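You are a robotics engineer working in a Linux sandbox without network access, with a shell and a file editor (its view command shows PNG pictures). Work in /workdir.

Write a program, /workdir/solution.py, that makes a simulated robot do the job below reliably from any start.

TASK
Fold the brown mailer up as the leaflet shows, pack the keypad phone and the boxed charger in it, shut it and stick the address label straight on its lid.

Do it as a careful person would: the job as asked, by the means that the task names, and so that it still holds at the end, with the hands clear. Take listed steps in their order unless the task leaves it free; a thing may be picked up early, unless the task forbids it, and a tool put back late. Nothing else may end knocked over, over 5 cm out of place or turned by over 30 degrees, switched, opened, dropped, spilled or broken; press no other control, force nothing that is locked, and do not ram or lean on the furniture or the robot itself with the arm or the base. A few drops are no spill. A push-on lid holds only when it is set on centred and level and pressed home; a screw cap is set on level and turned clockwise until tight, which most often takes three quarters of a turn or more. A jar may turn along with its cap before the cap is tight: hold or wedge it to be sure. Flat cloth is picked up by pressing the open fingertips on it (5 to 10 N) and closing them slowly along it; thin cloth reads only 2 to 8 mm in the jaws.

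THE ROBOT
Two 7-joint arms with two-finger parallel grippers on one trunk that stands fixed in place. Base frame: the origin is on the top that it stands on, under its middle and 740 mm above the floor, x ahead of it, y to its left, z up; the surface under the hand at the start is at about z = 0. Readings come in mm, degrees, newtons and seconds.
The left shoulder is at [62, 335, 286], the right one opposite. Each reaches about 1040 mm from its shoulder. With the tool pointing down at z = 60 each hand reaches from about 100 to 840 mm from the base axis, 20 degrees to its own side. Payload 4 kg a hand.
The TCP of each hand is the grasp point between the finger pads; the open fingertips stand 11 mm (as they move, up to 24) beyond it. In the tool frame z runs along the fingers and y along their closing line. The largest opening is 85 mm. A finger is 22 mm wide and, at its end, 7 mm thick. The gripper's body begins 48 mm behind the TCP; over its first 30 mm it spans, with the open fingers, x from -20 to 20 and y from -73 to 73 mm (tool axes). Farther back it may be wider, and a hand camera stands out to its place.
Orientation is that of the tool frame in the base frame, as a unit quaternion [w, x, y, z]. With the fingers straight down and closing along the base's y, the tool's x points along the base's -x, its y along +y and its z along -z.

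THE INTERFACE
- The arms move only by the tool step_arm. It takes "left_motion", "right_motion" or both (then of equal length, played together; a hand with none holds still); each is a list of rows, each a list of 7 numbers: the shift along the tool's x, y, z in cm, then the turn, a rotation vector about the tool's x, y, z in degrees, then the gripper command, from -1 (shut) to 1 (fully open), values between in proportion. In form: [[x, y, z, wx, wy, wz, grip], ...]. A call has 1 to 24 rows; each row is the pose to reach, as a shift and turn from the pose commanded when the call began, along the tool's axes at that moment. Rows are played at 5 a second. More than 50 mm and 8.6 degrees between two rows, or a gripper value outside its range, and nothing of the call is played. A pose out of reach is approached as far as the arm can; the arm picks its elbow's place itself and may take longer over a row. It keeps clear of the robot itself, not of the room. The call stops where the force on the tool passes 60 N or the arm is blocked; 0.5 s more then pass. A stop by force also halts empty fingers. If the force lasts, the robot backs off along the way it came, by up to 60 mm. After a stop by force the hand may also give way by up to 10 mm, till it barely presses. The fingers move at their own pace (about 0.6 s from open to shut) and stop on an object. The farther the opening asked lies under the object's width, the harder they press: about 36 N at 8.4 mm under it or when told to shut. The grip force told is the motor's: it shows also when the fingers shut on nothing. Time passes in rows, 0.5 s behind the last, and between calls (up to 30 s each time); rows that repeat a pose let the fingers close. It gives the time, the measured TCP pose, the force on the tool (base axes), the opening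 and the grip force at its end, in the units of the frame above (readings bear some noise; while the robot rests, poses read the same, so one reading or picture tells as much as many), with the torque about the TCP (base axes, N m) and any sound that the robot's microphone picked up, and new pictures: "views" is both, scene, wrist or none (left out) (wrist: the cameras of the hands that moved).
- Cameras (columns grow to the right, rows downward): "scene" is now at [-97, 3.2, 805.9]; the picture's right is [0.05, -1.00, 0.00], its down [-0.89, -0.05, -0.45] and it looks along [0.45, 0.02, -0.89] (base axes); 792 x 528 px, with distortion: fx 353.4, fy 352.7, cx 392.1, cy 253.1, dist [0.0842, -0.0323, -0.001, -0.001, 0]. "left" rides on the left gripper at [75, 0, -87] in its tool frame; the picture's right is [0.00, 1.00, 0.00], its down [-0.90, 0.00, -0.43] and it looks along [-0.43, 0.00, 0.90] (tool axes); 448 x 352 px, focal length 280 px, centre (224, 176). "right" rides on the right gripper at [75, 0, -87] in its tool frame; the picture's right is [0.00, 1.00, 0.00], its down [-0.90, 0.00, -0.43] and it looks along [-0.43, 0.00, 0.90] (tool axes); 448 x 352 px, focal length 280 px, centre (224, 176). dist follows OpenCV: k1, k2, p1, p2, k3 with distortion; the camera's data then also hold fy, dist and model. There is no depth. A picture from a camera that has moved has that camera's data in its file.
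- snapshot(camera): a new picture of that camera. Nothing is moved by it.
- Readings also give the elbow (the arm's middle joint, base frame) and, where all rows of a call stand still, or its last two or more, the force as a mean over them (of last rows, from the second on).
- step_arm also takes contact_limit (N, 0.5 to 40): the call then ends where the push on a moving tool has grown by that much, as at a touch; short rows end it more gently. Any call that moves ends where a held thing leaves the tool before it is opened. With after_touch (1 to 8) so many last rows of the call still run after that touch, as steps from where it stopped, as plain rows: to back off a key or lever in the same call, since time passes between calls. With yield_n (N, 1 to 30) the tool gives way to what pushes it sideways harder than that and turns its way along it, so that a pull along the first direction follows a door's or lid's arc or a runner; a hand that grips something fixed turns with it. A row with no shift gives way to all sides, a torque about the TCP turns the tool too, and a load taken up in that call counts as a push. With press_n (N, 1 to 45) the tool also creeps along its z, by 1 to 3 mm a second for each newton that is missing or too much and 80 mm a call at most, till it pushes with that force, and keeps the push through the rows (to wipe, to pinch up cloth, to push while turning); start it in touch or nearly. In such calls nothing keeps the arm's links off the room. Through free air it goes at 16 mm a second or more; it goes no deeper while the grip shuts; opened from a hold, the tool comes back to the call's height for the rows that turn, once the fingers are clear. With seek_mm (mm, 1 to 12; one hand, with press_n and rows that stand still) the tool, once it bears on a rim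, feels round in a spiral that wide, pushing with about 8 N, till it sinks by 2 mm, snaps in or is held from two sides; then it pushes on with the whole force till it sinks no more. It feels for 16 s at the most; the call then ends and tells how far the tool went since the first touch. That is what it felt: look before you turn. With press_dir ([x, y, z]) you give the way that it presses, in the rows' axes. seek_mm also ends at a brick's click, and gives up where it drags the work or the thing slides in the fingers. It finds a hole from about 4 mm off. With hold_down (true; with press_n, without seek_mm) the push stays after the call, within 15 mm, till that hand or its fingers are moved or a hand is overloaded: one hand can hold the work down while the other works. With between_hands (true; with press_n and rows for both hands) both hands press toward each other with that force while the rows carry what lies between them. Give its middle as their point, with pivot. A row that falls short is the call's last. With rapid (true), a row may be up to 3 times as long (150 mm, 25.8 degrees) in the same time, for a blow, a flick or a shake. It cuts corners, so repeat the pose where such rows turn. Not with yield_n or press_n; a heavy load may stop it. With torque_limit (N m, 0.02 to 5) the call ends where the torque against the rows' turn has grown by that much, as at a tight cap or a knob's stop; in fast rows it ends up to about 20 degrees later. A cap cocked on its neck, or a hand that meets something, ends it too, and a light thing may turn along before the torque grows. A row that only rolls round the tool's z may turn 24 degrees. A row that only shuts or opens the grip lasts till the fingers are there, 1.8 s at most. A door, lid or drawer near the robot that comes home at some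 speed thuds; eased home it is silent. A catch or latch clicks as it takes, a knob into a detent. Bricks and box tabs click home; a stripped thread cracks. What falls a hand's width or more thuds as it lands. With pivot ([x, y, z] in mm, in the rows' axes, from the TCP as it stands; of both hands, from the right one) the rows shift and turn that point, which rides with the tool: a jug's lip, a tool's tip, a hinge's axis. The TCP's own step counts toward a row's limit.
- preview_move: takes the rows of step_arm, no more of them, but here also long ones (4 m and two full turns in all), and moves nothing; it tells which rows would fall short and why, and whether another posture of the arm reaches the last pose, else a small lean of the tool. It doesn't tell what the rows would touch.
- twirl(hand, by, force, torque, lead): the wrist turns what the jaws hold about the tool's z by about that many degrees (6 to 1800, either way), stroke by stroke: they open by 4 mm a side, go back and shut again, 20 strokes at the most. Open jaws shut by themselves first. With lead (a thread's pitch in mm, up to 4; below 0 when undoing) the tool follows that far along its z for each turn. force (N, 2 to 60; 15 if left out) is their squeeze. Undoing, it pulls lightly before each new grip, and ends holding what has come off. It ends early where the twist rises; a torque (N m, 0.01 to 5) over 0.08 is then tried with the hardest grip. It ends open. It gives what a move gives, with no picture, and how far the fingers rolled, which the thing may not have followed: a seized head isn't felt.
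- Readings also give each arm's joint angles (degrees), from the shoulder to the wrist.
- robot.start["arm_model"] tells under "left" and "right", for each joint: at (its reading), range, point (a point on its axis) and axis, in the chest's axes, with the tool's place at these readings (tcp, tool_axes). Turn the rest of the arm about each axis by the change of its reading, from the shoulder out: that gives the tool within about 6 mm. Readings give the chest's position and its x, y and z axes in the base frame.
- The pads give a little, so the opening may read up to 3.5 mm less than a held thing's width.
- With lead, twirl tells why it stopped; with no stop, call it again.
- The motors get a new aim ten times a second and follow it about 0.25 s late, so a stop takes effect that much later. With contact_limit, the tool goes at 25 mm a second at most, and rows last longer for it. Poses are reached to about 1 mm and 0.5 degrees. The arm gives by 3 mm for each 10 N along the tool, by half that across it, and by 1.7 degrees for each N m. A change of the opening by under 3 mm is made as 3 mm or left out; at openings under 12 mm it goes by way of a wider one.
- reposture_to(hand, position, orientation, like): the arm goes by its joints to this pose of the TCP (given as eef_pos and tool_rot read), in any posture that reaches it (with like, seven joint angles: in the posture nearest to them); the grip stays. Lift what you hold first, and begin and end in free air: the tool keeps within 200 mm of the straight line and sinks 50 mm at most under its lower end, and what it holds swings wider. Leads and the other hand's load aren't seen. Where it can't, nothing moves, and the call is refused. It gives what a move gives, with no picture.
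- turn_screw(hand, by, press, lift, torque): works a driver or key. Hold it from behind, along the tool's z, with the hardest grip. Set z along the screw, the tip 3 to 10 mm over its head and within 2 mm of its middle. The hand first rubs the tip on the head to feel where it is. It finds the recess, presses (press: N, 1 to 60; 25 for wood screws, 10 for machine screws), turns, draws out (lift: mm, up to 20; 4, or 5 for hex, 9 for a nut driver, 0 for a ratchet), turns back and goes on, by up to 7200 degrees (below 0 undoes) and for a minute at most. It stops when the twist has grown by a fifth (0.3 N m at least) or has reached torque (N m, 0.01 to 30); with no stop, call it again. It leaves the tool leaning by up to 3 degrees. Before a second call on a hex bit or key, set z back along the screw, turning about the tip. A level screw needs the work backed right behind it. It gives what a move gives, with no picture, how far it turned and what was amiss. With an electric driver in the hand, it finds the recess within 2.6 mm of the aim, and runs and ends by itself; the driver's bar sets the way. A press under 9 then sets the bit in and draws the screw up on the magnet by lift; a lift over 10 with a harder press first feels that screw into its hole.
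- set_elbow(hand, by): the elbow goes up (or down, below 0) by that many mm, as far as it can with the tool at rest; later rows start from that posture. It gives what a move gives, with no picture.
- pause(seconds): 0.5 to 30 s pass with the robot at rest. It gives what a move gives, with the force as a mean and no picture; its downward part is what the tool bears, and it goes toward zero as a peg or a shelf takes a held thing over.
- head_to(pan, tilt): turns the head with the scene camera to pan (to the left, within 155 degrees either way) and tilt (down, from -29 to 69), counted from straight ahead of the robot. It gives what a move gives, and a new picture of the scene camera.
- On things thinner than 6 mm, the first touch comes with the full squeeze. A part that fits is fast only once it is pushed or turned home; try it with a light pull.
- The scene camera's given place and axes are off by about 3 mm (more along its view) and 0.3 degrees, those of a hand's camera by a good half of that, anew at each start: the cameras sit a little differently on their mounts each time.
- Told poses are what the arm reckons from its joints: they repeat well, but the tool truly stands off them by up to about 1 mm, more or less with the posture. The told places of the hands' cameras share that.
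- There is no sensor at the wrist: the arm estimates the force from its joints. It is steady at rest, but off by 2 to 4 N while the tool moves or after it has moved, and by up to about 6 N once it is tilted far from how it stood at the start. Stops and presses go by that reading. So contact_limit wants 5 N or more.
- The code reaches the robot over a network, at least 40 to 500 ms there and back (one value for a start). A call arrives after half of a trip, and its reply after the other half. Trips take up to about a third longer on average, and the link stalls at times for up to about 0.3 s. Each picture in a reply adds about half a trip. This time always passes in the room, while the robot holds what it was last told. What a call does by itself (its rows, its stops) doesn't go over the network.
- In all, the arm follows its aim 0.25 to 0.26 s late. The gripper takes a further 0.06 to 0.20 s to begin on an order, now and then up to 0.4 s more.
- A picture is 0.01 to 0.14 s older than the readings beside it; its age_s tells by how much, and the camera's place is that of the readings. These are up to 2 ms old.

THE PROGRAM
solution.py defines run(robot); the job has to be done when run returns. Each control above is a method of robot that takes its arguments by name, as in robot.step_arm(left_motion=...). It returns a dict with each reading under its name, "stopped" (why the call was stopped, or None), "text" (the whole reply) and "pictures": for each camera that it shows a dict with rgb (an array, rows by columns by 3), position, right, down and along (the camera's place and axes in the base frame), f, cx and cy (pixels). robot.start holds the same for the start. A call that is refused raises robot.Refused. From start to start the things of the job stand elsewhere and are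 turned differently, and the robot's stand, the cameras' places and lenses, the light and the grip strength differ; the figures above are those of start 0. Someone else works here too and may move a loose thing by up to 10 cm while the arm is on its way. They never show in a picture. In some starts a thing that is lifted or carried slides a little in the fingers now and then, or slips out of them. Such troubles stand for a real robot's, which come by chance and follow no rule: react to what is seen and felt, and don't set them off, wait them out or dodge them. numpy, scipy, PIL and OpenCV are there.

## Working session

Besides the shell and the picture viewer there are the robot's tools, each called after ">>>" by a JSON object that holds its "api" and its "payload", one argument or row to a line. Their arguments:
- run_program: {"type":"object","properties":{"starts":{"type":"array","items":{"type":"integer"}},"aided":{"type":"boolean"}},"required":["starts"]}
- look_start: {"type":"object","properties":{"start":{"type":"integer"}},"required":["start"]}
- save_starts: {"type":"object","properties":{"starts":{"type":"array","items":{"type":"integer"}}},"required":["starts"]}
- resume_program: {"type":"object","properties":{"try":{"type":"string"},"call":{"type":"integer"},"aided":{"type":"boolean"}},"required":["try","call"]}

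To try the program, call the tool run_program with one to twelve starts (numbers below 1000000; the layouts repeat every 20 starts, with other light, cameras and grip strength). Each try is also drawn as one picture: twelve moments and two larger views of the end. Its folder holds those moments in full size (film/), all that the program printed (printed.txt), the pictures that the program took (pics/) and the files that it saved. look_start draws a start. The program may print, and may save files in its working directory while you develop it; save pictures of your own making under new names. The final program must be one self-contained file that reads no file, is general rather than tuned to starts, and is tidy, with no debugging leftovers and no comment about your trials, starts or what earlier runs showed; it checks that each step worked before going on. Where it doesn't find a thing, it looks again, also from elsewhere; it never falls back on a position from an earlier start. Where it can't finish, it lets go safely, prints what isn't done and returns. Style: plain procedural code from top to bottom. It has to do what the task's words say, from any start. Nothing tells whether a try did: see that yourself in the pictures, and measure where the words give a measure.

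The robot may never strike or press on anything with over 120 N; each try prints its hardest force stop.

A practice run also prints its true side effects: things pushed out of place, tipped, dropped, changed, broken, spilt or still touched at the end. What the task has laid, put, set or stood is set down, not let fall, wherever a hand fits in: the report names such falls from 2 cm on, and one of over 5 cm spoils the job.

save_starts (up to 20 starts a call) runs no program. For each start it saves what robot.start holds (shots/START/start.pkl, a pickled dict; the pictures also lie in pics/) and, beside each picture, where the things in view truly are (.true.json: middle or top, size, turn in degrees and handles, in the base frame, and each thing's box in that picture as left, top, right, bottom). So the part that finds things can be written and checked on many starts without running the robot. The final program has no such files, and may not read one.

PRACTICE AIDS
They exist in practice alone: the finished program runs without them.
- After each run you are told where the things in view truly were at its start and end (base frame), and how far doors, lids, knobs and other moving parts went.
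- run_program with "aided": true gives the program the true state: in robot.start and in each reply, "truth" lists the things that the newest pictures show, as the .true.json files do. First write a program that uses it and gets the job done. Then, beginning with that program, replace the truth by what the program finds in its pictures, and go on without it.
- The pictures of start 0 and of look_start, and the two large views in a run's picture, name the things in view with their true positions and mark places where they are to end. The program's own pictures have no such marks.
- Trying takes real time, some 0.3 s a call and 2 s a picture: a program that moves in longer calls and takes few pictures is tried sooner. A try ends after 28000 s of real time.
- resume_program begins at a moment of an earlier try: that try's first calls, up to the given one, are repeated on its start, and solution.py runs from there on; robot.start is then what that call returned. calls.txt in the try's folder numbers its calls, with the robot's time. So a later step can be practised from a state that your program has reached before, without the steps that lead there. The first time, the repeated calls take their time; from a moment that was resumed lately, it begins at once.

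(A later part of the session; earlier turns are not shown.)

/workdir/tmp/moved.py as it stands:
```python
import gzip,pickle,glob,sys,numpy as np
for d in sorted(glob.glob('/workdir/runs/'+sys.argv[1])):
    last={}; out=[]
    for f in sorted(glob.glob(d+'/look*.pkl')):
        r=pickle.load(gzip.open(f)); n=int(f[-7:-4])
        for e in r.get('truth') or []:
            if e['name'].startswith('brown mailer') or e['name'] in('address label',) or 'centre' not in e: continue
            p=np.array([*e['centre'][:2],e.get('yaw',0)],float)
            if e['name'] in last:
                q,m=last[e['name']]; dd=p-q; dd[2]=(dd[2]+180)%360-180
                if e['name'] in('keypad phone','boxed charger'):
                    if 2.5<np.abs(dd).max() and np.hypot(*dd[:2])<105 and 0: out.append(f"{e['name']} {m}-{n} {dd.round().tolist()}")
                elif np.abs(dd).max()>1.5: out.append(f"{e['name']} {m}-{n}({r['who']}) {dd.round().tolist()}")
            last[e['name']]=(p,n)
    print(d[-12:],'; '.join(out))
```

```bash
cd /workdir; cat tmp/dryall.out; cat dev/lg.sh; dev/lg.sh '063_*' '!!|slide' 210 | grep -v 'row 1' | grep -v "click" | head -120
```

```text
0 t849 cpu254 S[350 195 0] park phone left [450 600 180] gap41 park charger left [570 500 150] gap43 S[380 285 120] S[290 315 100] S[380 15 80] S[365 45 90] lay right [1, 180, 15] 55 180 30 | slide:lP-4 release:lP-4 let_down:rj-15 press_label:rh6
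1 t809 cpu210 S[425 -60 0] park charger left [330 600 30] gap53 S[440 90 90] S[365 225 100] park phone left [430 520 330] gap35 S[350 15 80] lay right [-1, 180, 30] 35 180 20 | >rest:lj-41 raise_side:rF7 fold_ear:lP7
2 t888 cpu229 S[380 15 10] park phone right [390 420 60] gap44 S[500 -15 120] S[305 315 100] park phone left [410 540 300] gap47 park charger left [250 -200 30] gap99 S[290 -60 70] park charger right [590 60 300] gap53 S[395 0 90] lay right [1, 0, 15] 35 0 20 | >rest:lj-29 >fold_wing:rj3 fold_side:rj6 release:rj6
3 t806 cpu236 S[335 -120 -10] S[485 -60 120] S[440 -240 100] S[380 -75 90] park phone left [370 480 330] gap43 park charger left [370 500 180] gap60 lay right [1, 0, 30] 35 0 20 | >rest:rj-20 raise_end:lh6 >fold_back_wall:lj8 slide:lj6 fold_ear:rF-8 raise_side:lP6 >fold_wing:lj-10 fold_wing:lj-1
4 t826 cpu175 S[395 0 10] S[485 -15 110] S[365 195 100] park phone left [330 520 0] gap82 park charger left [450 520 270] gap42 S[290 -60 70] S[425 0 90] lay right [1, 0, 45] 35 180 20 | >rest:lj-11 fold_side:rj6 release:rj6
5 t775 cpu125 S[395 60 0] S[470 135 100] S[470 -30 90] S[455 -150 90] park phone left [210 640 150] gap59 lay right [1, 0, 60] 35 180 30 | >fold_side:lj3
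6 t867 cpu166 S[425 -285 0] S[500 -315 100] S[425 -240 100] S[320 -300 80] S[365 30 90] park phone left [390 340 150] gap54 park charger left [530 -120 180] gap50 lay right [1, 0, 15] 35 0 20 | >rest:rj-13 raise_lid:lh2 >fold_wing:lj7
7 t773 cpu128 S[365 -30 -10] S[425 165 110] S[350 270 100] S[365 315 90] S[395 0 90] lay right [-1, 180, 30] 25 180 20 | 
8 t804 cpu92 S[410 -60 0] park phone left [330 540 150] gap37 S[485 -15 110] S[500 -225 100] S[485 -225 100] S[410 15 90] lay right [1, 0, 60] 35 180 20 | >rest:lj-1 >pick:lp-2 pick:lp4 >fold_wing:lj3
9 t871 cpu153 S[350 -135 -10] S[380 105 100] park phone left [370 440 150] gap54 park charger left [450 340 120] gap24 S[335 255 100] park phone left [470 460 90] gap16 S[305 -90 70] S[395 0 90] park phone left [370 440 120] gap34 lay right [-1, 180, 30] 35 180 20 | >rest:rj-13 peel:rj6
10 t803 cpu99 S[410 -60 0] S[485 -15 110] S[500 -120 90] S[425 -255 90] S[410 0 90] park phone left [350 500 0] gap108 lay right [1, 0, 60] 35 180 20 | >rest:lj-40 peel:lh7 >fold_side:lj6 >fold_wing:lj1
11 t834 cpu115 S[335 0 -10] park charger left [410 440 120] gap61 S[380 105 100] S[305 -90 70] S[395 0 90] park phone right [410 300 270] gap30 lay right [1, 0, 15] 35 0 20 | >rest:lj-11 >rest:rj-2
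12 t843 cpu103 S[395 -90 10] park phone left [370 440 330] gap48 S[500 -105 110] S[380 90 100] park charger left [250 -240 180] gap107 S[305 -90 70] S[395 0 90] lay right [-1, 180, 45] 35 0 30 | >rest:lj-3 peel:rj-1
13 t836 cpu113 S[410 -195 0] S[500 -90 110] S[380 45 100] park phone left [370 440 150] gap50 S[305 -90 70] S[395 0 90] park charger left [410 420 300] gap68 lay right [-1, 180, 60] 35 0 30 | >rest:lj-3
14 t818 cpu87 S[365 -15 0] S[380 75 90] park phone left [370 440 330] gap48 park charger left [450 360 60] gap30 S[380 105 100] S[305 -90 70] S[395 0 90] lay right [1, 0, 15] 25 0 20 | >rest:rj-26 >pick:lp1 pick:lp-8
15 t816 cpu87 S[410 0 10] S[485 0 110] park charger left [350 540 150] gap43 S[515 -120 90] S[425 -255 90] S[410 30 90] lay right [1, 0, 60] 25 180 20 | >rest:lj-24 >fold_side:lj-5 >fold_wing:lj1 peel_label:rj-5
16 t828 cpu128 S[410 -60 0] S[485 -15 110] S[425 0 100] S[365 -240 80] S[395 0 90] park phone left [350 500 180] gap75 park charger left [350 540 0] gap72 lay left [-1, 180, 60] 25 180 20 | >rest:lj-1 >slide:lj-10 pick:lj3
17 t867 cpu120 S[395 -255 0] park phone left [390 360 0] gap57 park charger left [230 340 90] gap63 S[380 30 80] S[380 15 100] S[335 -240 80] S[395 0 90] park charger left [430 340 0] gap54 lay right [1, 0, 0] 35 0 30 | pick:lj5 raise_lid:lh2 >fold_back_wall:rj8 >fold_side:lj-4 raise_side:rF4 >slide:lj4
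18 t806 cpu103 S[410 -195 0] park phone left [390 440 150] gap46 S[500 -105 110] S[485 -240 100] S[410 -285 90] S[395 0 90] lay right [1, 0, 15] 55 0 20 | >rest:lj-3 >raise_end:lh4 >fold_wing:lj-11
19 t807 cpu107 S[410 0 0] S[470 90 100] S[470 -30 90] S[440 -210 90] S[410 0 90] park phone left [310 540 0] gap36 lay left [-1, 180, 60] 25 180 20 | 
#!/bin/bash
# lg.sh RUNGLOB [pattern]
for d in /workdir/runs/$1; do echo "#### $(basename $d)"; grep -E "${2:-^(!!|==|L|F)}" $d/log.txt | sed -E 's/\[ +/[/g; s/\.( |\])/\1/g; s/  +/ /g' | cut -c1-${3:-210}; done; date
#### 063_start223
== slide [335 -120 -10]
m39 slide t99 R[27 20 106] F[-2 -2 0] w0.0 e19
m40 >slide t102 R[144 -28 155] F[0 -1 -2] w0.0 e10
m41 >slide t103 R[260 -79 206] F[-1 -2 -0] w0.0 e2
m42 >slide t104 R[318 -102 231] F[-0 1 -0] w0.0 e1
m43 >slide t105 L[30 -89 104] F[-0 -1 -2] w0.0 e10
m44 >slide t110 L~[-0 -60 103] F[1 -3 0] w0.0 e7
m45 >slide t112 L[0 -60 98] F[1 -2 2] w38.0 e7
L47 slide [357 -52 291] err[0.8 -1 -0.1] 100:3/87:0 A0.96 FW79
m50 slide t121 L[121 -128 28] F[1 0 1] w2.8 e22
m51 slide t124 L[102 -72 29] F[1 -2 -1] w2.8 e37
L56 slide [335 -119 -10] err[0.4 0.9 0.1] 97:2/93:0 A0.96 FW80
== slide [485 -75 120]
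m107 >slide t245 L[-55 386 210] F[-2 -2 0] w0.0 e3
m108 >slide t246 L[-81 453 231] F[1 -2 -0] w0.0 e8
m109 >slide t247 R[-2 -10 167] F[-1 -2 -1] w0.0 e9
m110 >slide t248 R[-1 -60 167] F[-0 -1 -1] w0.0 e6
m111 >slide t250 R[-0 -60 98] F[-1 -0 -0] w38.0 e13
L113 slide [336 -120 -10] err[1.3 0.9 0.5] 86:7/101:1 A0.97 FW80 TF80 BW32
m116 slide t259 R[7 -27 29] F[-2 0 -0] w2.8 e21
m117 slide t262 R[25 68 29] F[1 -3 -3] w2.8 e53
m118 slide t264 R[101 102 29] F[0 -1 -0] w2.8 e92
m119 slide t266 R^[101 102 29] F[1 -0 0] w2.8 e72
m120 slide t268 R[181 104 29] F[-2 -1 -2] w2.8 e77
L126 slide [485 -76 120] err[-0.9 0.2 0.2] 92:2/98:1 A0.97 FW79 TF80 BW30
== slide [440 -300 100]
m147 slide t329 L[184 15 203] F[-0 2 -1] w0.0 e105
m148 slide t333 L~[184 15 203] F[1 2 -1] w0.0 e8
m149 >slide t340 R~[0 -60 202] F[-2 2 -0] w0.0 e5
m150 >slide t341 R[-0 -61 98] F[-0 1 2] w38.0 e8
L152 slide [487 -76 121] err[0.1 0.1 0.4] 71:5/79:12 A0.96 FW72 TF82/111 BW90/94 RBE-23/-26 LBE-24
m155 slide t350 R[-186 106 29] F[0 -1 -0] w2.8 e4
L160 slide [439 -300 100] err[-2.1 -0 0.2] 85:2/78:12 A0.96 FW77 TF82 BW90/83 RBE-23/-26 LBE-24
!! m334 >fold_wing ['left hand out of reach, approached as far as the arm can: row 2 (row 2: joint 4 at its end (1 is at the shoulder); short by 21.0 mm and 0.0 degrees)']
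!! Trying again: a pose was out of reach
!! Trying again: a pose was out of reach
!! Stopped: the mailer is not where it was Not done: folding the other side, placing the mailer, packing the phone, packing the charger, shutting the lid, laying the label, pressing the label, clearing the hand
#### 063_start224
== slide [395 0 10]
m39 slide t94 L[28 249 103] F[0 0 0] w0.0 e5
m40 >slide t97 L[-229 170 189] F[1 -1 1] w0.0 e3
m41 >slide t99 L[-357 130 231] F[2 -1 0] w0.0 e6
m42 >slide t100 R[28 143 105] F[-1 0 0] w0.0 e30
m43 >slide t112 R~[0 228 103] F[-1 1 -1] w0.0 e2
m44 >slide t113 R[-0 228 97] F[-1 -0 -0] w38.1 e3
L46 slide [261 11 280] err[1.8 -0.2 -0.4] 67:2/111:1 A0.98 TF84
m49 slide t120 R[-119 188 29] F[-2 1 -1] w2.7 e29
m50 slide t123 R[-195 101 29] F[-1 1 -2] w2.7 e52
m51 slide t126 R[-189 130 29] F[-2 1 -1] w2.7 e62
L56 slide [396 1 10] err[1.3 1 -0 ] 65:3/101:0 A0.98 TF84
== slide [485 0 110]
m102 slide t215 R[-1 -13 166] F[0 1 -2] w0.0 e28
m103 >slide t218 R[-75 -200 205] F[0 2 -0] w0.0 e11
m104 >slide t219 R[-125 -325 231] F[1 2 -0] w0.0 e14
m105 >slide t221 L[-0 63 167] F[1 1 0] w0.0 e19
m106 >slide t222 L[-0 -60 164] F[1 -1 -0] w0.0 e19
m107 >slide t223 L[-0 -60 97] F[1 -0 1] w38.1 e19
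L109 slide [398 3 10] err[1.9 2.2 -0.1] 90:3/100:1 A0.96 TF82 FW80 BW32
m112 slide t232 L[-7 -56 29] F[-0 -0 0] w2.7 e23
m113 slide t234 L[68 9 28] F[-1 -1 0] w2.7 e57
m114 slide t236 L[138 -8 29] F[-0 1 -0] w2.7 e65
L119 slide [484 -0 110] err[-0.9 1.9 -0.3] 93:2/105:2 A0.96 TF82 FW80 BW30
== slide [365 195 100]
m173 >slide t356 R[-142 204 224] F[2 -2 -2] w0.0 e7
m174 >slide t358 R[-259 272 230] F[1 -0 -0] w0.0 e12
m175 >slide t359 L[499 -151 207] F[-1 -1 0] w57.2 e9
m176 >slide t361 L[357 -125 207] F[0 0 -0] w57.2 e15
m177 >slide t362 L[214 -99 207] F[-1 -1 0] w57.2 e16
m178 >slide t363 L[72 -73 207] F[-1 -2 1] w57.2 e18
m179 >slide t365 L[0 -61 208] F[-0 -1 0] w57.2 e16
m180 >slide t366 L[0 -61 98] F[-0 0 -0] w38.1 e18
L182 slide [490 -0 111] err[1.9 0.7 -0.1] 74:6/98:0 A0.96 TF82 FW76 BW89 RBE-21 LBE-23
m185 slide t374 L[217 -5 29] F[-2 -1 0] w2.7 e30
L190 slide [363 196 100] err[-0.6 1.8 -0.2] 87:0/92:13 A0.96 TF82 FW79 BW89/81 RBE-21 LBE-23
== slide [350 15 80]
m285 slide t541 R[-173 62 227] F[5 -2 -3] w55.9 e12
m286 >slide t546 R~[-523 116 235] F[2 -0 0] w55.9 e6
m287 >slide t547 R[-523 116 231] F[3 -0 0] w0.0 e6
m288 >slide t548 L[33 -80 202] F[1 -1 -0] w38.1 e1
m289 >slide t550 L[-0 -80 202] F[0 -1 1] w38.1 e22
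m290 >slide t551 L[-0 -80 98] F[-1 -0 -0] w38.1 e30
L292 slide [368 195 98] err[0.2 -0.4 -0.9] 45:2/101:0 A0.97 TF85 FW92 BW88 RBE-22 LBE90 LFE90 LOW88 LWT82/89 LIW98/90 LLW96
m295 slide t559 L[-192 -8 28] F[0 -1 -0] w2.7 e23
L300 slide [349 15 80] err[-1 -0.7 0.1] 45:0/92:0 A0.97 TF85 FW91 BW88 RBE-22 LBE90 LFE90 LOW89 LWT82/89 LIW98/90 LLW96
== slide [425 0 90]
m399 slide t742 R[-33 -60 214] F[3 1 -1] w38.1 e1
m400 >slide t749 R~[-356 -38 232] F[2 -1 -1] w38.1 e7
m401 >slide t751 R[-356 -38 231] F[1 -2 -1] w0.0 e7
m402 >slide t752 L[0 -59 212] F[-1 -1 -0] w0.0 e19
m403 >slide t753 L[0 -60 98] F[-1 -0 2] w38.1 e23
L405 slide [353 19 80] err[-0.7 -0.4 0 ] 92:0/88:1 A0.98 TF85 FW90 BW88 RBE90 LBE90 LFE89 LOW93/90 LWT82/86 LIW98/93 LLW96 RFE90 ROW90 RWT82/89 RIW98/90 RLW94/99 L-21/-25
m408 slide t760 L[4 -127 29] F[0 -1 -0] w2.7 e33
L413 slide [424 0 90] err[-0.8 -1 -0 ] 88:0/98:1 A0.98 TF85 FW90 BW88 RBE90 LBE90 LFE89 LOW93 LWT82/86 LIW98/93 LLW96 RFE90 ROW89 RWT82/89 RIW98/90 RLW94 L-22/-25
!! Done.
#### 063_start225
== slide [395 60 0]
m50 slide t108 L[62 22 106] F[0 -3 1] w0.0 e10
m51 >slide t110 L[4 17 136] F[-0 -2 1] w0.0 e4
m52 >slide t110 L[-54 13 167] F[-0 -2 0] w0.0 e1
m53 >slide t111 L[-112 8 198] F[1 -2 1] w0.0 e1
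m54 >slide t112 L[-170 3 231] F[0 -1 0] w0.0 e6
m55 >slide t113 R[61 -87 103] F[1 1 -0] w0.0 e16
m56 >slide t127 R~[0 -60 103] F[1 1 0] w0.0 e2
m57 >slide t128 R[-0 -60 97] F[0 0 1] w38.0 e2
L59 slide [346 215 276] err[0.5 -3 -0.3] 102:1/90:1 A0.96 FW80
m62 slide t135 R[174 4 29] F[0 0 0] w2.7 e31
m63 slide t138 R[207 23 29] F[0 -0 1] w2.7 e74
m64 slide t140 R[213 28 29] F[0 1 1] w2.7 e80
L70 slide [395 60 -0] err[2.7 -0.3 -0.3] 94:4/90:3 A0.96 FW80
== slide [470 135 100]
m113 slide t216 R[-1 -12 166] F[0 -0 0] w0.0 e4
m114 >slide t218 R[-47 -271 209] F[-1 -1 1] w0.0 e2
m115 >slide t219 R[-70 -402 231] F[0 0 -0] w0.0 e9
m116 >slide t221 L[-0 65 167] F[-0 0 2] w0.0 e17
m117 >slide t222 L[0 -60 165] F[-1 -1 1] w0.0 e20
m118 >slide t224 L[0 -60 98] F[-2 -1 1] w38.0 e21
L120 slide [397 64 0] err[3.2 0.6 0.1] 89:3/96:1 A0.97 FW79 TF81 BW32
m123 slide t231 L[148 -4 29] F[-1 -0 2] w2.7 e6
m124 slide t234 L[156 17 28] F[-2 -0 2] w2.7 e45
```

```bash
cd /workdir && python tmp/moved.py '063_*'; grep -n "STEP 6" runs/063_start223/log.txt; sed -n '/STEP 6/,$p' runs/063_start223/log.txt | cut -c1-220
```

```text
063_start223 
063_start224 
063_start225 leaflet 28-427(pick) [5.0, -2.0, 1.0]
063_start226 
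063_start228 
063_start231 
063_start233 
063_start234 
063_start235 leaflet 66-75(slide) [-28.0, 14.0, -9.0]; label feeder 66-147(fold_back_wall) [-32.0, -8.0, 25.0]
063_start236 
063_start237 
063_start238 
218:== STEP 6 folding the other side after call 248
== STEP 6 folding the other side after call 248
m249 >fold_side t518 L[ 33 -81 202] F[0 2 1] w38.0 e3 R[-176 61 226] F[ 2 0 -2] w56.0 e4
m250 >fold_side t519 R[-128 13 218] F[ 0 1 -2] w56.0 e2
m251 >fold_side t520 R[-80 -33 211] F[ 2 2 -0] w56.0 e0
m252 >fold_side t521 R[-34 -80 205] F[ 1 0 -0] w56.0 e3
m253 >fold_side t526 L~[200 -12 202] F[-1 2 0] w38.0 e6
m254 >fold_side t527 L[200 -12 100] F[-1 1 -0] w0.0 e2 R[-33 -80 97] F[ 1 0 -0] w38.0 e2
L257 fold_side [ 441. -300. 99.] err[-0.3 0.7 -0. ] 54:1/83:3/83:2 A0.97 FW90 TF85 BW88 RBE-23 LBE90 LFE90 LOW90 LWT83/92 LIW98/87 LLW96
m258 pinch t531 R[-33 -54 29] F[-1 0 0] w38.0 e7
m259 pinch t533 R[-32 -54 28] F[-1 1 -0] w2.8 e8
m260 fold_side t534 R[-32 -54 28] F[-1 5 19] w3.2 e7
L263 fold_side [ 442. -301. 100.] err[ 0.7 -0.2 0.5] 81:6/104:0/82:1 A0.98 FW90 TF85 BW89 RBE-23 LBE90 LFE90 LOW90 LWT83/92 LIW98/87 LLW96
m264 fold_ear t537 L[174 -6 34] F[-1 2 -0] w0.0 e47
m265 fold_ear t539 L~[174 -6 34] F[ 0 2 -1] w0.0 e7
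m266 fold_ear t543 L[ 67 -29 14] F[3 4 0] w0.0 e1
m267 fold_ear t548
m268 fold_ear t550 L[174 -5 34] F[-1 1 0] w0.0 e8
m269 fold_ear t551 L[200 -12 100] F[ 0 2 -0] w0.0 e44
m270 fold_ear t553 L~[200 -12 101] F[ 1 2 -0] w0.0 e4
L273 fold_ear [ 442. -301. 100.] err[0.1 0.8 0.8] V0.39 61:7/103:0/81:3 A0.98 FW90 TF85 BW88 RBE-23 LBE90 LFE90 LOW90 LWT83/92 LIW98/87 LLW96 RFE90
m274 fold_ear t557 L[189 -4 72] F[-1 1 -1] w0.0 e49
m275 fold_ear t559 L~[189 -4 73] F[-0 1 -1] w0.0 e9
m276 fold_ear t560 L[178 5 47] F[-1 2 0] w0.0 e160
m277 fold_ear t566 L^[173 -3 49] F[-1 2 0] w0.0 e82
!! m277 fold_ear ['left hand out of reach, approached as far as the arm can: row 1']
m278 fold_ear t567 L[174 9 35] F[0 2 1] w0.0 e64
m279 fold_ear t578 L~[173 9 36] F[0 1 0] w0.0 e5
m280 fold_ear t582 L[66 34 22] F[1 1 2] w0.0 e24
m281 fold_ear t587
m282 fold_ear t589 L[174 9 36] F[-2 1 -0] w0.0 e9
m283 fold_ear t591 L[183 1 60] F[-1 2 -1] w0.0 e13
m284 fold_ear t593 L[194 -9 86] F[0 2 0] w0.0 e142
m285 fold_ear t595 L^[194 -8 86] F[-1 2 1] w0.0 e35
!! m285 fold_ear ['left hand out of reach, approached as far as the arm can: row 1']
m286 fold_ear t596 L[201 -12 101] F[1 2 1] w0.0 e55
m287 fold_ear t598 L~[200 -12 100] F[ 1 1 -1] w0.0 e4
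L290 fold_ear [ 444. -303. 100.] err[-0.3 0.1 1. ] V1.00 76:6/102:0/81:1 A0.98 FW90 TF85 BW89 RBE90/97 LBE90 LFE90 LOW90 LWT83/92 LIW98/87 LLW96 RFE90
m291 raise_side t602 L[230 -8 73] F[-2 1 2] w0.0 e41
m292 raise_side t604 L~[230 -8 72] F[0 2 0] w0.0 e8
m293 raise_side t605 L[258 -4 48] F[-1 2 0] w0.0 e150
m294 raise_side t610 L^[258 -4 47] F[-0 2 -1] w0.0 e34
!! m294 raise_side ['left hand out of reach, approached as far as the arm can: row 1']
m295 raise_side t611 L[258 -5 8] F[1 2 2] w0.0 e1
m296 raise_side t614 R[-33 -61 51] F[-1 -1 -3] w2.8 e9
m297 raise_side t615 L[223 -4 7] F[ 0 2 -1] w0.0 e10
m298 raise_side t618 R[-32 -54 27] F[-0 2 13] w2.8 e6
m299 raise_side t623 L[131 -15 105] F[-0 1 0] w0.0 e129
m300 raise_side t626
m301 raise_side t628 L^[131 -15 105] F[-0 1 -0] w0.0 e41
!! m301 raise_side ['left hand out of reach, approached as far as the arm can: row 1']
m302 raise_side t630 L[250 0 100] F[-2 1 0] w0.0 e34
m303 raise_side t632 L[216 -8 100] F[-1 1 0] w0.0 e29
m304 raise_side t633 L[200 -13 100] F[-0 1 -0] w0.0 e47
m305 raise_side t635 L~[200 -12 101] F[ 1 1 -2] w0.0 e4
L308 raise_side [ 445. -304. 100.] err[-0.5 0.1 0.3] V0.92 65:9/103:0/74:1 A0.98 FW90 TF85 BW89 RBE90/97 LBE90 LFE90 LOW91 LWT83/92 LIW98/87 LLW96 RFE90 ROW38
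m309 roll_side t638 L[233 -9 107] F[-1 2 -0] w0.0 e46
m310 roll_side t640 L~[234 -9 106] F[-1 1 -1] w0.0 e6
m311 roll_side t641 L[250 -9 36] F[-1 1 0] w0.0 e72
m312 roll_side t644 L~[250 -8 35] F[-1 1 -1] w0.0 e11
m313 roll_side t647 L[100 -15 106] F[3 1 3] w39.6 e22
m314 roll_side t648 L[ 92 -15 102] F[-1 1 3] w62.0 e14
m315 roll_side t650 L[ 78 -15 74] F[1 1 3] w61.6 e8
m316 roll_side t652 L[ 83 -14 61] F[-2 1 4] w59.2 e13
m317 roll_side t655 L[ 90 -10 19] F[-7 0 2] w20.0 e17
m318 roll_side t656 L[95 -9 19] F[-3 1 2] w9.2 e18
T319 roll g9.0 FW90 BW90 RFE90 RBE90 ROW90 RWT71 RIW109 LOW90 LWT92 LIW87 err[0.5 0.1 0.3]
m320 roll_side t660 L[ 95 -10 9] F[-3 1 2] w9.6 e18
!! m320 roll_side ['heard: click, click']
T321 roll g12.4 FW90 BW90 RFE90 RBE90 ROW90 RWT81 RIW99 LOW90 LWT92 LIW87 err[0.5 0.1 0.3]
m322 roll_side t662 L[ 95 -10 14] F[-1 2 1] w25.6 e18
m323 roll_side t663 L[ 96 -17 85] F[-1 3 -0] w25.6 e13
m324 lock_side t665 L[130 -15 90] F[-0 -0 -1] w17.6 e41
m325 lock_side t667 L~[130 -15 89] F[ 0 1 -1] w17.6 e5
m326 lock_side t668 L[166 -14 93] F[-1 2 -1] w9.2 e8
m327 lock_side t669 L[200 -12 100] F[-2 2 -2] w0.0 e27
L330 lock_side [ 445. -304. 101.] err[0.3 0.2 0.8] V0.99 78:0/102:0/79:2 A0.99 FW90 TF85 BW90 RBE90 LBE90 LFE90 LOW91 LWT83/92 LIW98/87 LLW96 RFE90 ROW90 RWT82 RIW98
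m331 lock_side t674 L[ 95 -16 75] F[1 2 0] w0.0 e10
m332 lock_side t675 L[ 94 -15 68] F[ 6 3 22] w0.0 e10
m333 lock_side t677 L[ 95 -18 95] F[ 0 3 -1] w0.0 e10
m334 >fold_wing t678 L[ 95 -17 180] F[-1 1 1] w0.0 e17
!! m334 >fold_wing ['left hand out of reach, approached as far as the arm can: row 2 (row 2: joint 4 at its end (1 is at the shoulder); short by 21.0 mm and 0.0 degrees)']
!! Trying again: a pose was out of reach
m335 withdraw t679 L[ 96 -17 179] F[-2 1 1] w0.0 e17
m336 withdraw t680 L[ 96 -18 182] F[-1 2 0] w0.0 e17
!! m336 withdraw ['left hand out of reach, approached as far as the arm can: row 1 (row 1: joint 4 at its end (1 is at the shoulder); short by 17.0 mm and 0.0 degrees)']
m337 withdraw t682 R[-31 -53 26] F[-2 0 -1] w16.8 e6
m338 withdraw t684 R[-58 -77 91] F[ 1 1 -1] w16.8 e1
m339 >rest t685 L[ 97 -17 185] F[-1 1 0] w0.0 e15 R[-57 -76 146] F[-1 1 0] w16.8 e3
!! m339 >rest ['left hand out of reach, approached as far as the arm can: row 1 (row 1: joint 4 at its end (1 is at the shoulder); short by 6.0 mm and 0.0 degrees)']
!! Trying again: a pose was out of reach
m340 withdraw t687 R[-58 -76 147] F[-1 0 0] w30.8 e2
m341 withdraw t689 R[ -83 -102 216] F[ 0 -0 -0] w30.8 e4
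m342 withdraw t690 L[ 97 -17 185] F[-1 1 1] w0.0 e11
m343 withdraw t691 L[ 97 -17 187] F[-1 1 0] w0.0 e13
!! m343 withdraw ['left hand out of reach, approached as far as the arm can: row 1 (row 1: joint 4 at its end (1 is at the shoulder); short by 17.0 mm and 0.0 degrees)']
m344 >rest t696 L[ 99 -17 200] F[-1 2 -1] w0.0 e17
m345 >rest t700 L[295 -2 202] F[ 0 1 -0] w0.0 e37
m346 >rest t703 L[493 13 206] F[-0 2 1] w0.0 e14
m347 >rest t704 L[532 -25 231] F[-0 2 0] w0.0 e20
m348 >rest t707 R[-12 4 224] F[-2 1 0] w30.8 e2
m349 >rest t708 R[ 57 110 232] F[-0 -0 0] w30.8 e5
m350 >rest t710 R[ 57 111 231] F[0 0 0] w0.0 e5
L353 recover [ 445. -304. 101.] err[-27.7 79.2 5.8] 0:0/1:137/12:58 FW90 TF85/68 BW88 RBE90 LBE90 LFE90 LOW91 LWT83/92 LIW98 LLW96 RFE90 ROW90 RWT82/86 RIW98/93
L353 search_mailer [ 520. -342. 164.] 0:0/24:45/26:40 FW90 TF85 BW88 RBE90 LBE90 LFE90 LOW91 LWT83 LIW98 LLW96 RFE90 ROW90 RWT82 RIW98
!! Stopped: the mailer is not where it was. Not done: folding the other side, placing the mailer, packing the phone, packing the charger, shutting the lid, laying the label, pressing the label, clearing the hands.
```

```bash
cd /workdir && ls runs/063_start223 runs/063_start223/film | head -80 | tr '\n' ' '; cat tmp/lk.py; tail -25 runs/063_start223/calls.txt | cut -c1-200; python tmp/lk.py 3 1 063_start223/330,351,352,353
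```

```text
runs/063_start223: calls.txt film film.png log.txt look001.pkl look002.pkl look003.pkl look007.pkl look008.pkl look009.pkl look010.pkl look011.pkl look012.pkl look013.pkl look014.pkl look015.pkl look016.pkl look017.pkl look018.pkl look024.pkl look025.pkl look026.pkl look037.pkl look038.pkl look046.pkl look047.pkl look055.pkl look056.pkl look064.pkl look065.pkl look066.pkl look078.pkl look079.pkl look089.pkl look090.pkl look091.pkl look104.pkl look105.pkl look106.pkl look112.pkl look113.pkl look125.pkl look126.pkl look135.pkl look136.pkl look137.pkl look144.pkl look145.pkl look146.pkl look151.pkl look152.pkl look159.pkl look160.pkl look165.pkl look166.pkl look167.pkl look171.pkl look172.pkl look173.pkl look179.pkl look180.pkl look181.pkl look194.pkl look195.pkl look196.pkl look209.pkl look210.pkl look211.pkl look222.pkl look224.pkl look230.pkl look231.pkl look232.pkl look243.pkl look244.pkl look245.pkl look255.pkl look256.pkl look257.pkl import gzip,pickle,cv2,numpy as np,sys,glob
# lk.py cols scale run/lookN ...
cols,sc=int(sys.argv[1]),float(sys.argv[2]); ims=[]
for f in sys.argv[3:]:
    run,ns=f.split('/')
    for n in ns.split(','):
        d=sorted(glob.glob(f'/workdir/runs/*{run}'))[-1]
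        r=pickle.load(gzip.open(f'{d}/look{int(n):03d}.pkl'))
        im=np.ascontiguousarray(list(r['pictures'].values())[0]['rgb'][...,::-1])
        im=cv2.convertScaleAbs(im,alpha=min(2.2,200/max(1,np.percentile(im,95))))
        im=cv2.resize(im,(int(448*sc),int(352*sc)),interpolation=cv2.INTER_CUBIC if sc>1 else cv2.INTER_AREA); cv2.putText(im,f"{run}/{n} {r['who']}",(4,14),0,.45,(0,255,255)); ims.append(im)
while len(ims)%cols: ims.append(ims[0]*0)
cv2.imwrite('/workdir/tmp/a.png',np.vstack([np.hstack(ims[i:i+cols]) for i in range(0,len(ims),cols)]))
329 670.3 s snapshot
330 670.9 s snapshot
331 673.5 s step_arm
332 675.3 s step_arm
333 676.7 s step_arm
334 678.2 s step_arm
335 679.3 s step_arm
336 680.4 s step_arm
337 682.0 s step_arm
338 684.0 s step_arm
339 685.3 s step_arm
340 686.6 s step_arm
341 688.6 s step_arm
342 689.7 s step_arm
343 690.7 s step_arm
344 695.6 s step_arm
345 700.3 s step_arm
346 702.6 s step_arm
347 704.5 s step_arm
348 706.6 s step_arm
349 707.9 s step_arm
350 710.1 s step_arm
351 710.4 s snapshot
352 711.0 s snapshot
353 711.5 s snapshot
```

View /workdir/runs/063_start223/film.png

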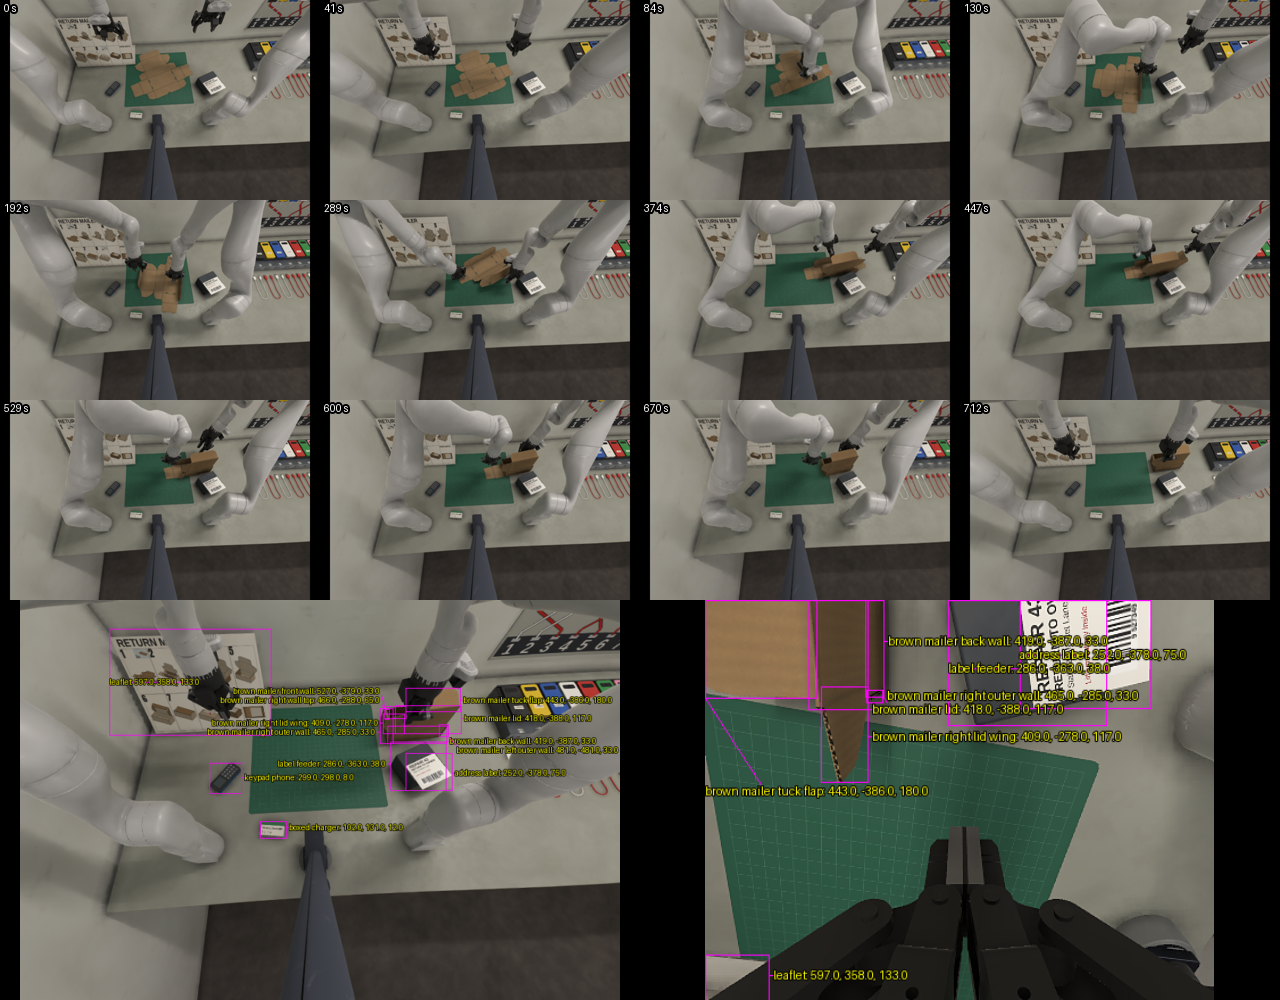

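```bash
cd /workdir && f() { sed -E 's/\[ +/[/g; s/\.( |\])/\1/g; s/  +/ /g' | cut -c1-${1:-240}; }; sed -n '/STEP 9/,$p' runs/063_start234/log.txt | grep -E '^(L|F|!!|==)|pick|set_down' | f; echo; for r in runs/063_*; do echo $r $(grep -E '^L[0-9]+ (shut|seen|lay_label)' $r/log.txt | grep -oE ' (BW|L)-?[0-9]+(/[0-9]+)?' | tr -d '\n'); done
```

```text
== STEP 9 packing the charger after call 441
m442 >pick t823 L[-2 -36 210] F[-0 2 0] w0.0 e11
m443 >pick t825 L[130 -9 209] F[0 0 0] w0.0 e4
m444 >pick t826 L[262 20 210] F[0 1 -1] w0.0 e0
m445 >pick t827 L[393 50 209] F[0 2 1] w0.0 e1
m446 >pick t828 L[460 64 209] F[1 1 0] w0.0 e7
m447 >pick t830 L[460 63 110] F[1 1 0] w85.2 e33
m448 >pick t832 L~[461 63 110] F[-0 1 0] w85.2 e5
F449 pick charger [330 455 300] 0.50 58:0 err[-1.5 -2.6 0.1]
m450 pick t834 L[455 64 50] F[-0 0 -0] w85.2 e5
m451 pick t836 L[455 63 10] F[1 0 0] w85.2 e6
m452 pick t838 L[455 64 8] F[2 1 1] w67.2 e5
!! Trying again: the fingers did not close on the charger
L463 recover [389 -1 89] err[-1.8 -2.7 -0.2] 111:20/136:0/94:1 A0.91 TF88/84 FW90 BW92 RBE90 LBE90 LFE90 LOW91 LWT83/86 LIW98/93 LLW96 RFE90 ROW90 RWT82/90 RIW98/89 RLW95/100 L-27
F466 seek charger [399 483 300] 0.55 29:0 err[-0.5 0.3 -0 ]
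m467 >pick t862 L~[457 -17 211] F[-1 2 -0] w0.0 e8
m468 >pick t864 L[455 -17 104] F[-0 2 -2] w61.2 e7
F469 pick charger [397 483 300] 0.50 48:0 err[-1.8 0.3 -0.3]
m470 pick t866 L[473 -5 48] F[-1 1 -2] w61.2 e3
m471 pick t868 L[485 2 10] F[-1 1 -1] w61.2 e10
m472 pick t869 L[485 2 10] F[0 1 -1] w43.2 e9
m473 pick t870 L[485 2 40] F[-1 1 0] w43.2 e4
m477 set_down t877 L[442 -11 9] F[0 2 1] w43.2 e1
m478 set_down t878 L[441 -11 11] F[-0 2 0] w57.3 e1
m480 >pick t880 L[440 -12 214] F[-0 -0 -0] w57.3 e12
m481 >pick t884 L~[441 -11 214] F[-0 1 0] w57.3 e5
m482 >pick t886 L[441 -11 109] F[-0 1 1] w85.2 e4
F483 pick charger [409 436 300] 0.50 58:0 err[-1.7 -2.4 0.2]
m484 pick t888 L[437 -11 51] F[1 1 0] w85.2 e4
m485 pick t890 L[437 -11 10] F[-1 1 0] w85.2 e4
m486 pick t892 L[437 -12 10] F[-1 1 -1] w73.2 e4
m487 pick t893 L[437 -11 40] F[1 2 0] w73.2 e4
L497 pack_charger [388 -1 89] err[-2.8 -2.5 -0.1] 51:0/92:1 A0.92 TF88/84 FW90 BW93/89 RBE90 LBE90 LFE90 LOW91 LWT83/86 LIW98 LLW96 RFE90 ROW89 RWT82/90 RIW98 RLW95/100 L-26
m499 set_down t909 L[-1 -23 14] F[0 2 3] w73.2 e5
m500 set_down t911 L[-1 -22 17] F[-0 2 -0] w81.9 e5
F502 look_inside charger [409 -4 269] 0.50 56:0 err[-3.9 -1.9 -0.3]
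== STEP 10 shutting the lid after call 502
L512 shut [389 1 89] err[-1.9 -1 0.3] 150:10/113:13/45:1 A0.94 TF87 FW91 BW92 RBE90 LBE90 LFE90 LOW81/90 LWT83/86 LIW98/93 LLW98 RFE90 ROW89 RWT82/90 RIW98/89 RLW95/100 L-27/-24
L534 shut [393 3 91] err[-2.4 -1.9 0.4] V0.99 193:40/134:7/78:16 A0.90 TF92 FW89 BW93 RBE90 LBE90 LFE90 LOW80/90 LWT83/86 LIW98/93 LLW98 RFE90 ROW89 RWT82/90 RIW98/89 RLW95/100 L82/90
!! Trying again: the lid stands ajar
L541 recover [393 3 91] 132:0/118:0/107:0 A0.89 TF91 FW89 BW91 RBE90 LBE90 LFE90 LOW88 LWT83/86 LIW98/93 LLW98 RFE90 ROW91 RWT82/90 RIW98/89 RLW95/100 L83/90
L550 shut [393 4 92] err[-2 -1 0.6] 195:29/216:0/43:0 A0.92 TF86/90 FW90 BW87/91 RBE90 LBE90 LFE90 LOW90 LWT83/86 LIW98/93 LLW98 RFE90 ROW91 RWT82/90 RIW98/89 RLW95/100 L87
L559 shut [395 6 93] err[-1.9 -2.6 -0.2] V0.03 203:28/134:9/97:1 A0.91 TF92/89 FW89 BW93 RBE90 LBE90 LFE90 LOW83/90 LWT83/86 LIW98/93 LLW98 RFE90 ROW90 RWT82/90 RIW98/89 RLW95/100 L82/91
!! Trying again: the lid stands ajar
L566 recover [395 7 93] 135:1/110:1/109:0 A0.89 TF92/89 FW89 BW91 RBE90 LBE90 LFE90 LOW87 LWT83/86 LIW98/93 LLW98 RFE90 ROW91 RWT82/90 RIW98/89 RLW95/100 L83/91
L575 shut [395 7 93] err[-1.6 -1.6 0 ] 175:26/202:11/45:0 A0.92 TF93/89 FW90 BW87/91 RBE90 LBE90 LFE90 LOW91 LWT82/86 LIW98/93 LLW98 RFE90 ROW91 RWT82/90 RIW98/89 RLW95/100 L87/91
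L584 shut [396 11 94] err[-1.9 -2 0.1] V0.29 190:41/132:10/100:0 A0.90 TF93/89 FW89 BW93 RBE90 LBE90 LFE90 LOW83/90 LWT82/86 LIW98/93 LLW98 RFE90 ROW91 RWT82/90 RIW98/89 RLW95/100 L82/91
!! Stopped: the lid stands ajar Not done: shutting the lid, laying the label, pressing the label, clearing the hands.

runs/063_start223
runs/063_start224 BW88 L-24 BW92 L88 BW92 L86/90 BW92 L86/91 BW92 L87/91
runs/063_start225 BW89 L-25 BW91 L86/90 BW91 L87/90 BW92 L87/91 BW92 L87/90
runs/063_start226 BW89 L-23 BW94/91 L87/91 BW92 L87/91 BW92 L87/91 BW92 L87/90
runs/063_start228 BW88 L-23 BW92 L87 BW91 L86/90 BW92 L86/91 BW92 L87/91
runs/063_start231 BW92 L-28 BW93 L88 BW91 L88 BW92 L88/91 BW92 L87/91
runs/063_start233 BW89 L-23 BW93 L88 BW93 L86/90 BW92 L88/91 BW92 L87/91
runs/063_start234 BW92 L-27 BW93 L82/90 BW87/91 L87 BW93 L82/91 BW87/91 L87/91 BW93 L82/91
runs/063_start235 BW89 L-22 BW93 L87 BW92 L88 BW92 L87/91 BW93 L87/90
runs/063_start236 BW88 L-25 BW93 L85/90 BW91 L84/90 BW92 L85/91 BW93 L86/90
runs/063_start237 BW90 L-24 BW93 L87/90 BW93 L87/90 BW92 L88/91 BW92 L87/91
runs/063_start238 BW89 L-21 BW94 L87/90 BW93 L88 BW94/91 L87/91 BW95/91 L87/91
```

```bash
cd /workdir && f() { sed -E 's/\[ +/[/g; s/\.( |\])/\1/g; s/  +/ /g' | cut -c1-${1:-200}; }; echo 235; sed -n '/STEP 2/,/STEP 5/p' runs/063_start235/log.txt | grep -E '^(L|F|!!|==)|slide|fold_back' | f 150; echo 236; grep -B14 -A8 'force on the tool passed' runs/063_start236/log.txt | f | head -40; for s in 226 237 238; do echo $s; grep -B7 -A2 'Trying again' runs/063_start$s/log.txt | f; done
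```

```text
235
== STEP 2 raising the other end after call 41
== slide [395 15 10]
F51 pick charger [266 268 235] 0.50 47:0 err[0.1 0 -0.2]
m62 slide t138 L[512 63 108] F[-0 -2 -1] w57.8 e9
m63 >slide t141 R~[0 228 103] F[-3 1 0] w0.0 e12
m64 >slide t142 R[-0 228 98] F[-0 1 1] w38.0 e13
L66 slide [489 41 98] err[-0.3 -0.9 0.1] 70:2/73:0 A0.98 TF82
m69 slide t151 R[0 142 29] F[-2 3 1] w2.6 e20
m70 slide t154 R[178 224 28] F[-1 1 0] w2.6 e58
m71 slide t157 R[208 104 28] F[-1 2 2] w2.6 e57
L76 slide [396 15 10] err[-0.1 0.4 -0.1] 70:3/56:0 A0.98 TF82
L87 raise_end [397 15 10] err[0.7 0.3 -0.3] 37:0/42:1/83:1 A0.98 TF82
L99 raise_end [396 15 10] err[-0.8 -0.5 -0.2] V0.99 97:2/77:0 A0.96 TF82 FW78
== STEP 3 raising the lid after call 99
L108 raise_lid [397 16 10] err[-0.1 0.5 0.1] 25:8/74:3/71:0 A0.97 TF82 FW76
L122 raise_lid [397 16 10] err[-0.8 0.9 0.3] V0.98 123:0/24:8/83:0 A0.97 TF80 FW77 BW32
== STEP 4 folding the back wall after call 122
== slide [485 0 110]
m123 slide t257 R[0 -12 168] F[0 -2 0] w0.0 e23
m124 >slide t259 R[-78 -208 205] F[-1 -2 1] w0.0 e9
m125 >slide t261 R[-130 -338 231] F[-1 -2 0] w0.0 e14
m126 >slide t262 L[0 62 168] F[1 1 -0] w0.0 e18
m127 >slide t264 L[-0 -60 167] F[3 2 -2] w0.0 e20
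m128 >slide t265 L[1 -60 97] F[3 1 1] w38.0 e20
L130 slide [398 17 10] err[-0.3 1.6 0.1] 82:7/91:0 A0.97 TF80 FW76 BW33
m133 slide t273 L[-42 -4 29] F[1 -0 -0] w2.6 e16
m134 slide t277 L[40 48 30] F[1 2 -0] w2.6 e49
m135 slide t279 L[136 -22 29] F[0 -1 -0] w2.6 e67
L140 slide [484 -1 110] err[-0.9 0.4 -0.1] 94:1/99:0 A0.97 TF80 FW80 BW29
m141 >fold_back_wall t286 L[0 -62 162] F[0 -2 -0] w38.0 e63
m142 >fold_back_wall t288 L~[-0 -61 163] F[2 -2 -2] w38.0 e3
m143 >fold_back_wall t296 L~[185 15 163] F[1 -3 0] w38.0 e9
m144 >fold_back_wall t297 R[-143 249 196] F[-2 1 -0] w0.0 e5
m145 >fold_back_wall t299 R[-21 238 160] F[-1 1 -1] w0.0 e6
m146 >fold_back_wall t300 L[185 14 21] F[-1 -2 -1] w0.0 e127 R[-20 238 59] F[-1 2 2] w0.0 e6
L149 fold_back_wall [485 -0 110] err[-0.1 1 0.2] 86:25/12:76/54:0 A0.94 TF81 FW79 BW29
!! m150 hold ['left hand out of reach, approached as far as the arm can: row 1']
m152 fold_back_wall t310 R[-24 18 37] F[-5 16 34] w0.0 e30
m153 fold_back_wall t320
m154 fold_back_wall t324 R[-25 130 215] F[-1 2 -1] w0.0 e19
!! m155 let_go ['left hand out of reach, approached as far as the arm can: row 1']
L159 fold_back_wall [488 0 111] err[-0.4 0.2 -0 ] V0.93 91:40/33:92/70:1 A0.90 TF80 FW74 BW89/92 RBE-20 LBE-21/-48
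== STEP 5 folding one side after call 159
236
L85 raise_end [366 -27 -10] err[-1.3 -0.4 -0 ] V0.92 221:1/72:1 A0.94 FW81 TF82
== STEP 3 raising the lid after call 85
m86 >raise_lid t162 L[28 245 104] F[0 2 2] w0.0 e44 R[27 143 106] F[1 -1 0] w0.0 e18
m87 >raise_lid t164 L~[28 245 104] F[1 1 2] w0.0 e4
m88 >raise_lid t165 R[18 92 104] F[1 2 -1] w0.0 e68
m89 >raise_lid t167 R~[18 92 104] F[-0 -1 -1] w0.0 e8
m90 >raise_lid t168 R[10 40 103] F[-0 1 -1] w0.0 e17
m91 >raise_lid t169 R[-0 -12 104] F[1 0 -2] w0.0 e32
m92 >raise_lid t172 L~[0 227 103] F[1 1 1] w0.0 e8
m93 >raise_lid t173 L[-0 227 97] F[1 1 1] w38.0 e8 R[0 -12 18] F[-1 2 -0] w0.0 e31
L96 raise_lid [367 -25 -10] err[-0.2 2 0.1] 0:0/78:2/64:0 A0.98 FW80 TF84
m97 hold t175 R[0 -12 2] F[-3 -6 24] w0.0 e30
m98 pinch t177 L[0 222 29] F[1 1 2] w38.0 e8
m99 pinch t178 L[0 221 28] F[1 1 2] w2.8 e8
!! m99 pinch ['stopped in row 1 (right hand): the force on the tool passed its limit at 60 N (the readings are from after the stop); the commanded pose is now the me']
!! Trying again: stopped in row 1 (right hand): the force on the tool passed its limit at 60 N (the readings are from after the stop); the commanded pose is now the measured one
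m100 withdraw t179 R[-0 -12 3] F[-0 -0 1] w0.0 e31
m101 withdraw t180 R[0 -12 77] F[1 1 -1] w0.0 e32
m102 withdraw t182 L[1 221 28] F[1 1 2] w16.8 e8
m103 withdraw t183 L[0 221 103] F[1 1 1] w16.8 e9
m104 >rest t184 R[0 -12 104] F[1 -0 -0] w0.0 e31
m105 >rest t185 L[-39 247 232] F[-1 1 1] w16.8 e5
m106 >rest t186 R[28 -151 199] F[1 2 0] w0.0 e15
m107 >rest t187 R[38 -196 232] F[-0 1 -2] w0.0 e9
226
m543 peel_label t924 R[-580 183 98] F[-0 -0 -1] w0.3 e11
m544 peel_label t926 R[-582 184 181] F[-1 -0 -2] w0.3 e3
m545 lay_label t927 L[151 -6 166] F[-0 0 -3] w0.0 e22
m546 lay_label t928 L~[151 -6 166] F[1 1 -2] w0.0 e4
m547 >lay_label t930 L[205 7 186] F[-1 1 -0] w0.0 e8
m548 >lay_label t930 L[257 19 208] F[-1 -0 -1] w0.0 e1
m549 >lay_label t931 L[311 32 232] F[-1 -2 -0] w0.0 e9
!! Trying again: it found no way there; nothing moved
m551 >rest t933 L[254 12 231] F[1 -1 -1] w0.0 e4
m552 >rest t934 L[196 -8 232] F[1 -1 2] w0.0 e4
237
F44 pick phone [154 210 18] 0.18 72:1 err[-0.4 1.2 0.1]
m45 pick t107 L[-270 -372 41] F[-0 0 -0] w64.4 e23
m46 pick t109 L[-255 -390 8] F[0 1 0] w64.4 e44
m47 pick t110 L[-255 -390 8] F[0 -0 -1] w47.2 e42
m48 pick t111 L[-255 -390 38] F[-0 -1 -1] w47.5 e30
m49 park t112 R[-62 20 110] F[0 -3 0] w0.0 e23
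!! m49 park ['stopped in row 1 (left hand): the held thing left the tool; the commanded pose is now the measured one']
!! Trying again: stopped in row 1 (left hand): the held thing left the tool; the commanded pose is now the measured one
m50 withdraw t113 L[-256 -389 39] F[-0 -1 -1] w54.4 e30
m51 withdraw t114 L[-283 -356 101] F[0 -2 -1] w54.4 e11
238
m188 fold_ear t396 R[-189 -8 68] F[1 -0 1] w0.0 e14
m189 fold_ear t397 R[-173 -5 34] F[-1 -1 0] w0.0 e16
m190 fold_ear t400 R[-68 -29 14] F[-1 1 -0] w0.0 e20
m191 fold_ear t405
m192 fold_ear t407 R[-174 -5 34] F[0 1 -0] w0.0 e19
m193 fold_ear t408 R[-200 -12 100] F[-1 -1 -1] w0.0 e15
L196 fold_ear [502 -224 100] err[1.2 -1.1 0.4] V-0.29 47:0/88:5/75:2 A0.96 FW90 TF82 BW86/81 RBE-23 LBE-25 ?LFE=92
!! Trying again: the fold did not set: [('front ear', -1)]
m197 withdraw t410 R[-199 -10 100] F[-1 -0 -0] w0.0 e14
m198 withdraw t412 R[-199 9 173] F[-1 -0 -0] w0.0 e11
--
m541 peel_label t1026 R[-449 162 90] F[-0 1 1] w0.3 e23
m542 peel_label t1027 R[-447 163 95] F[0 -0 1] w0.3 e24
m543 peel_label t1028 R[-449 162 187] F[-1 -0 1] w0.3 e10
m544 lay_label t1029 L[150 -4 166] F[0 1 0] w0.0 e8
m545 >lay_label t1031 L[214 19 187] F[-2 0 1] w0.0 e22
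m546 >lay_label t1032 L[276 42 209] F[-0 1 1] w0.0 e6
m547 >lay_label t1033 L[340 65 231] F[-0 1 1] w0.0 e11
!! Trying again: it found no way there; nothing moved
m549 >rest t1035 L[226 25 231] F[-1 1 0] w0.0 e4
m550 >rest t1041 R~[-225 24 231] F[-0 0 -1] w0.3 e7
```

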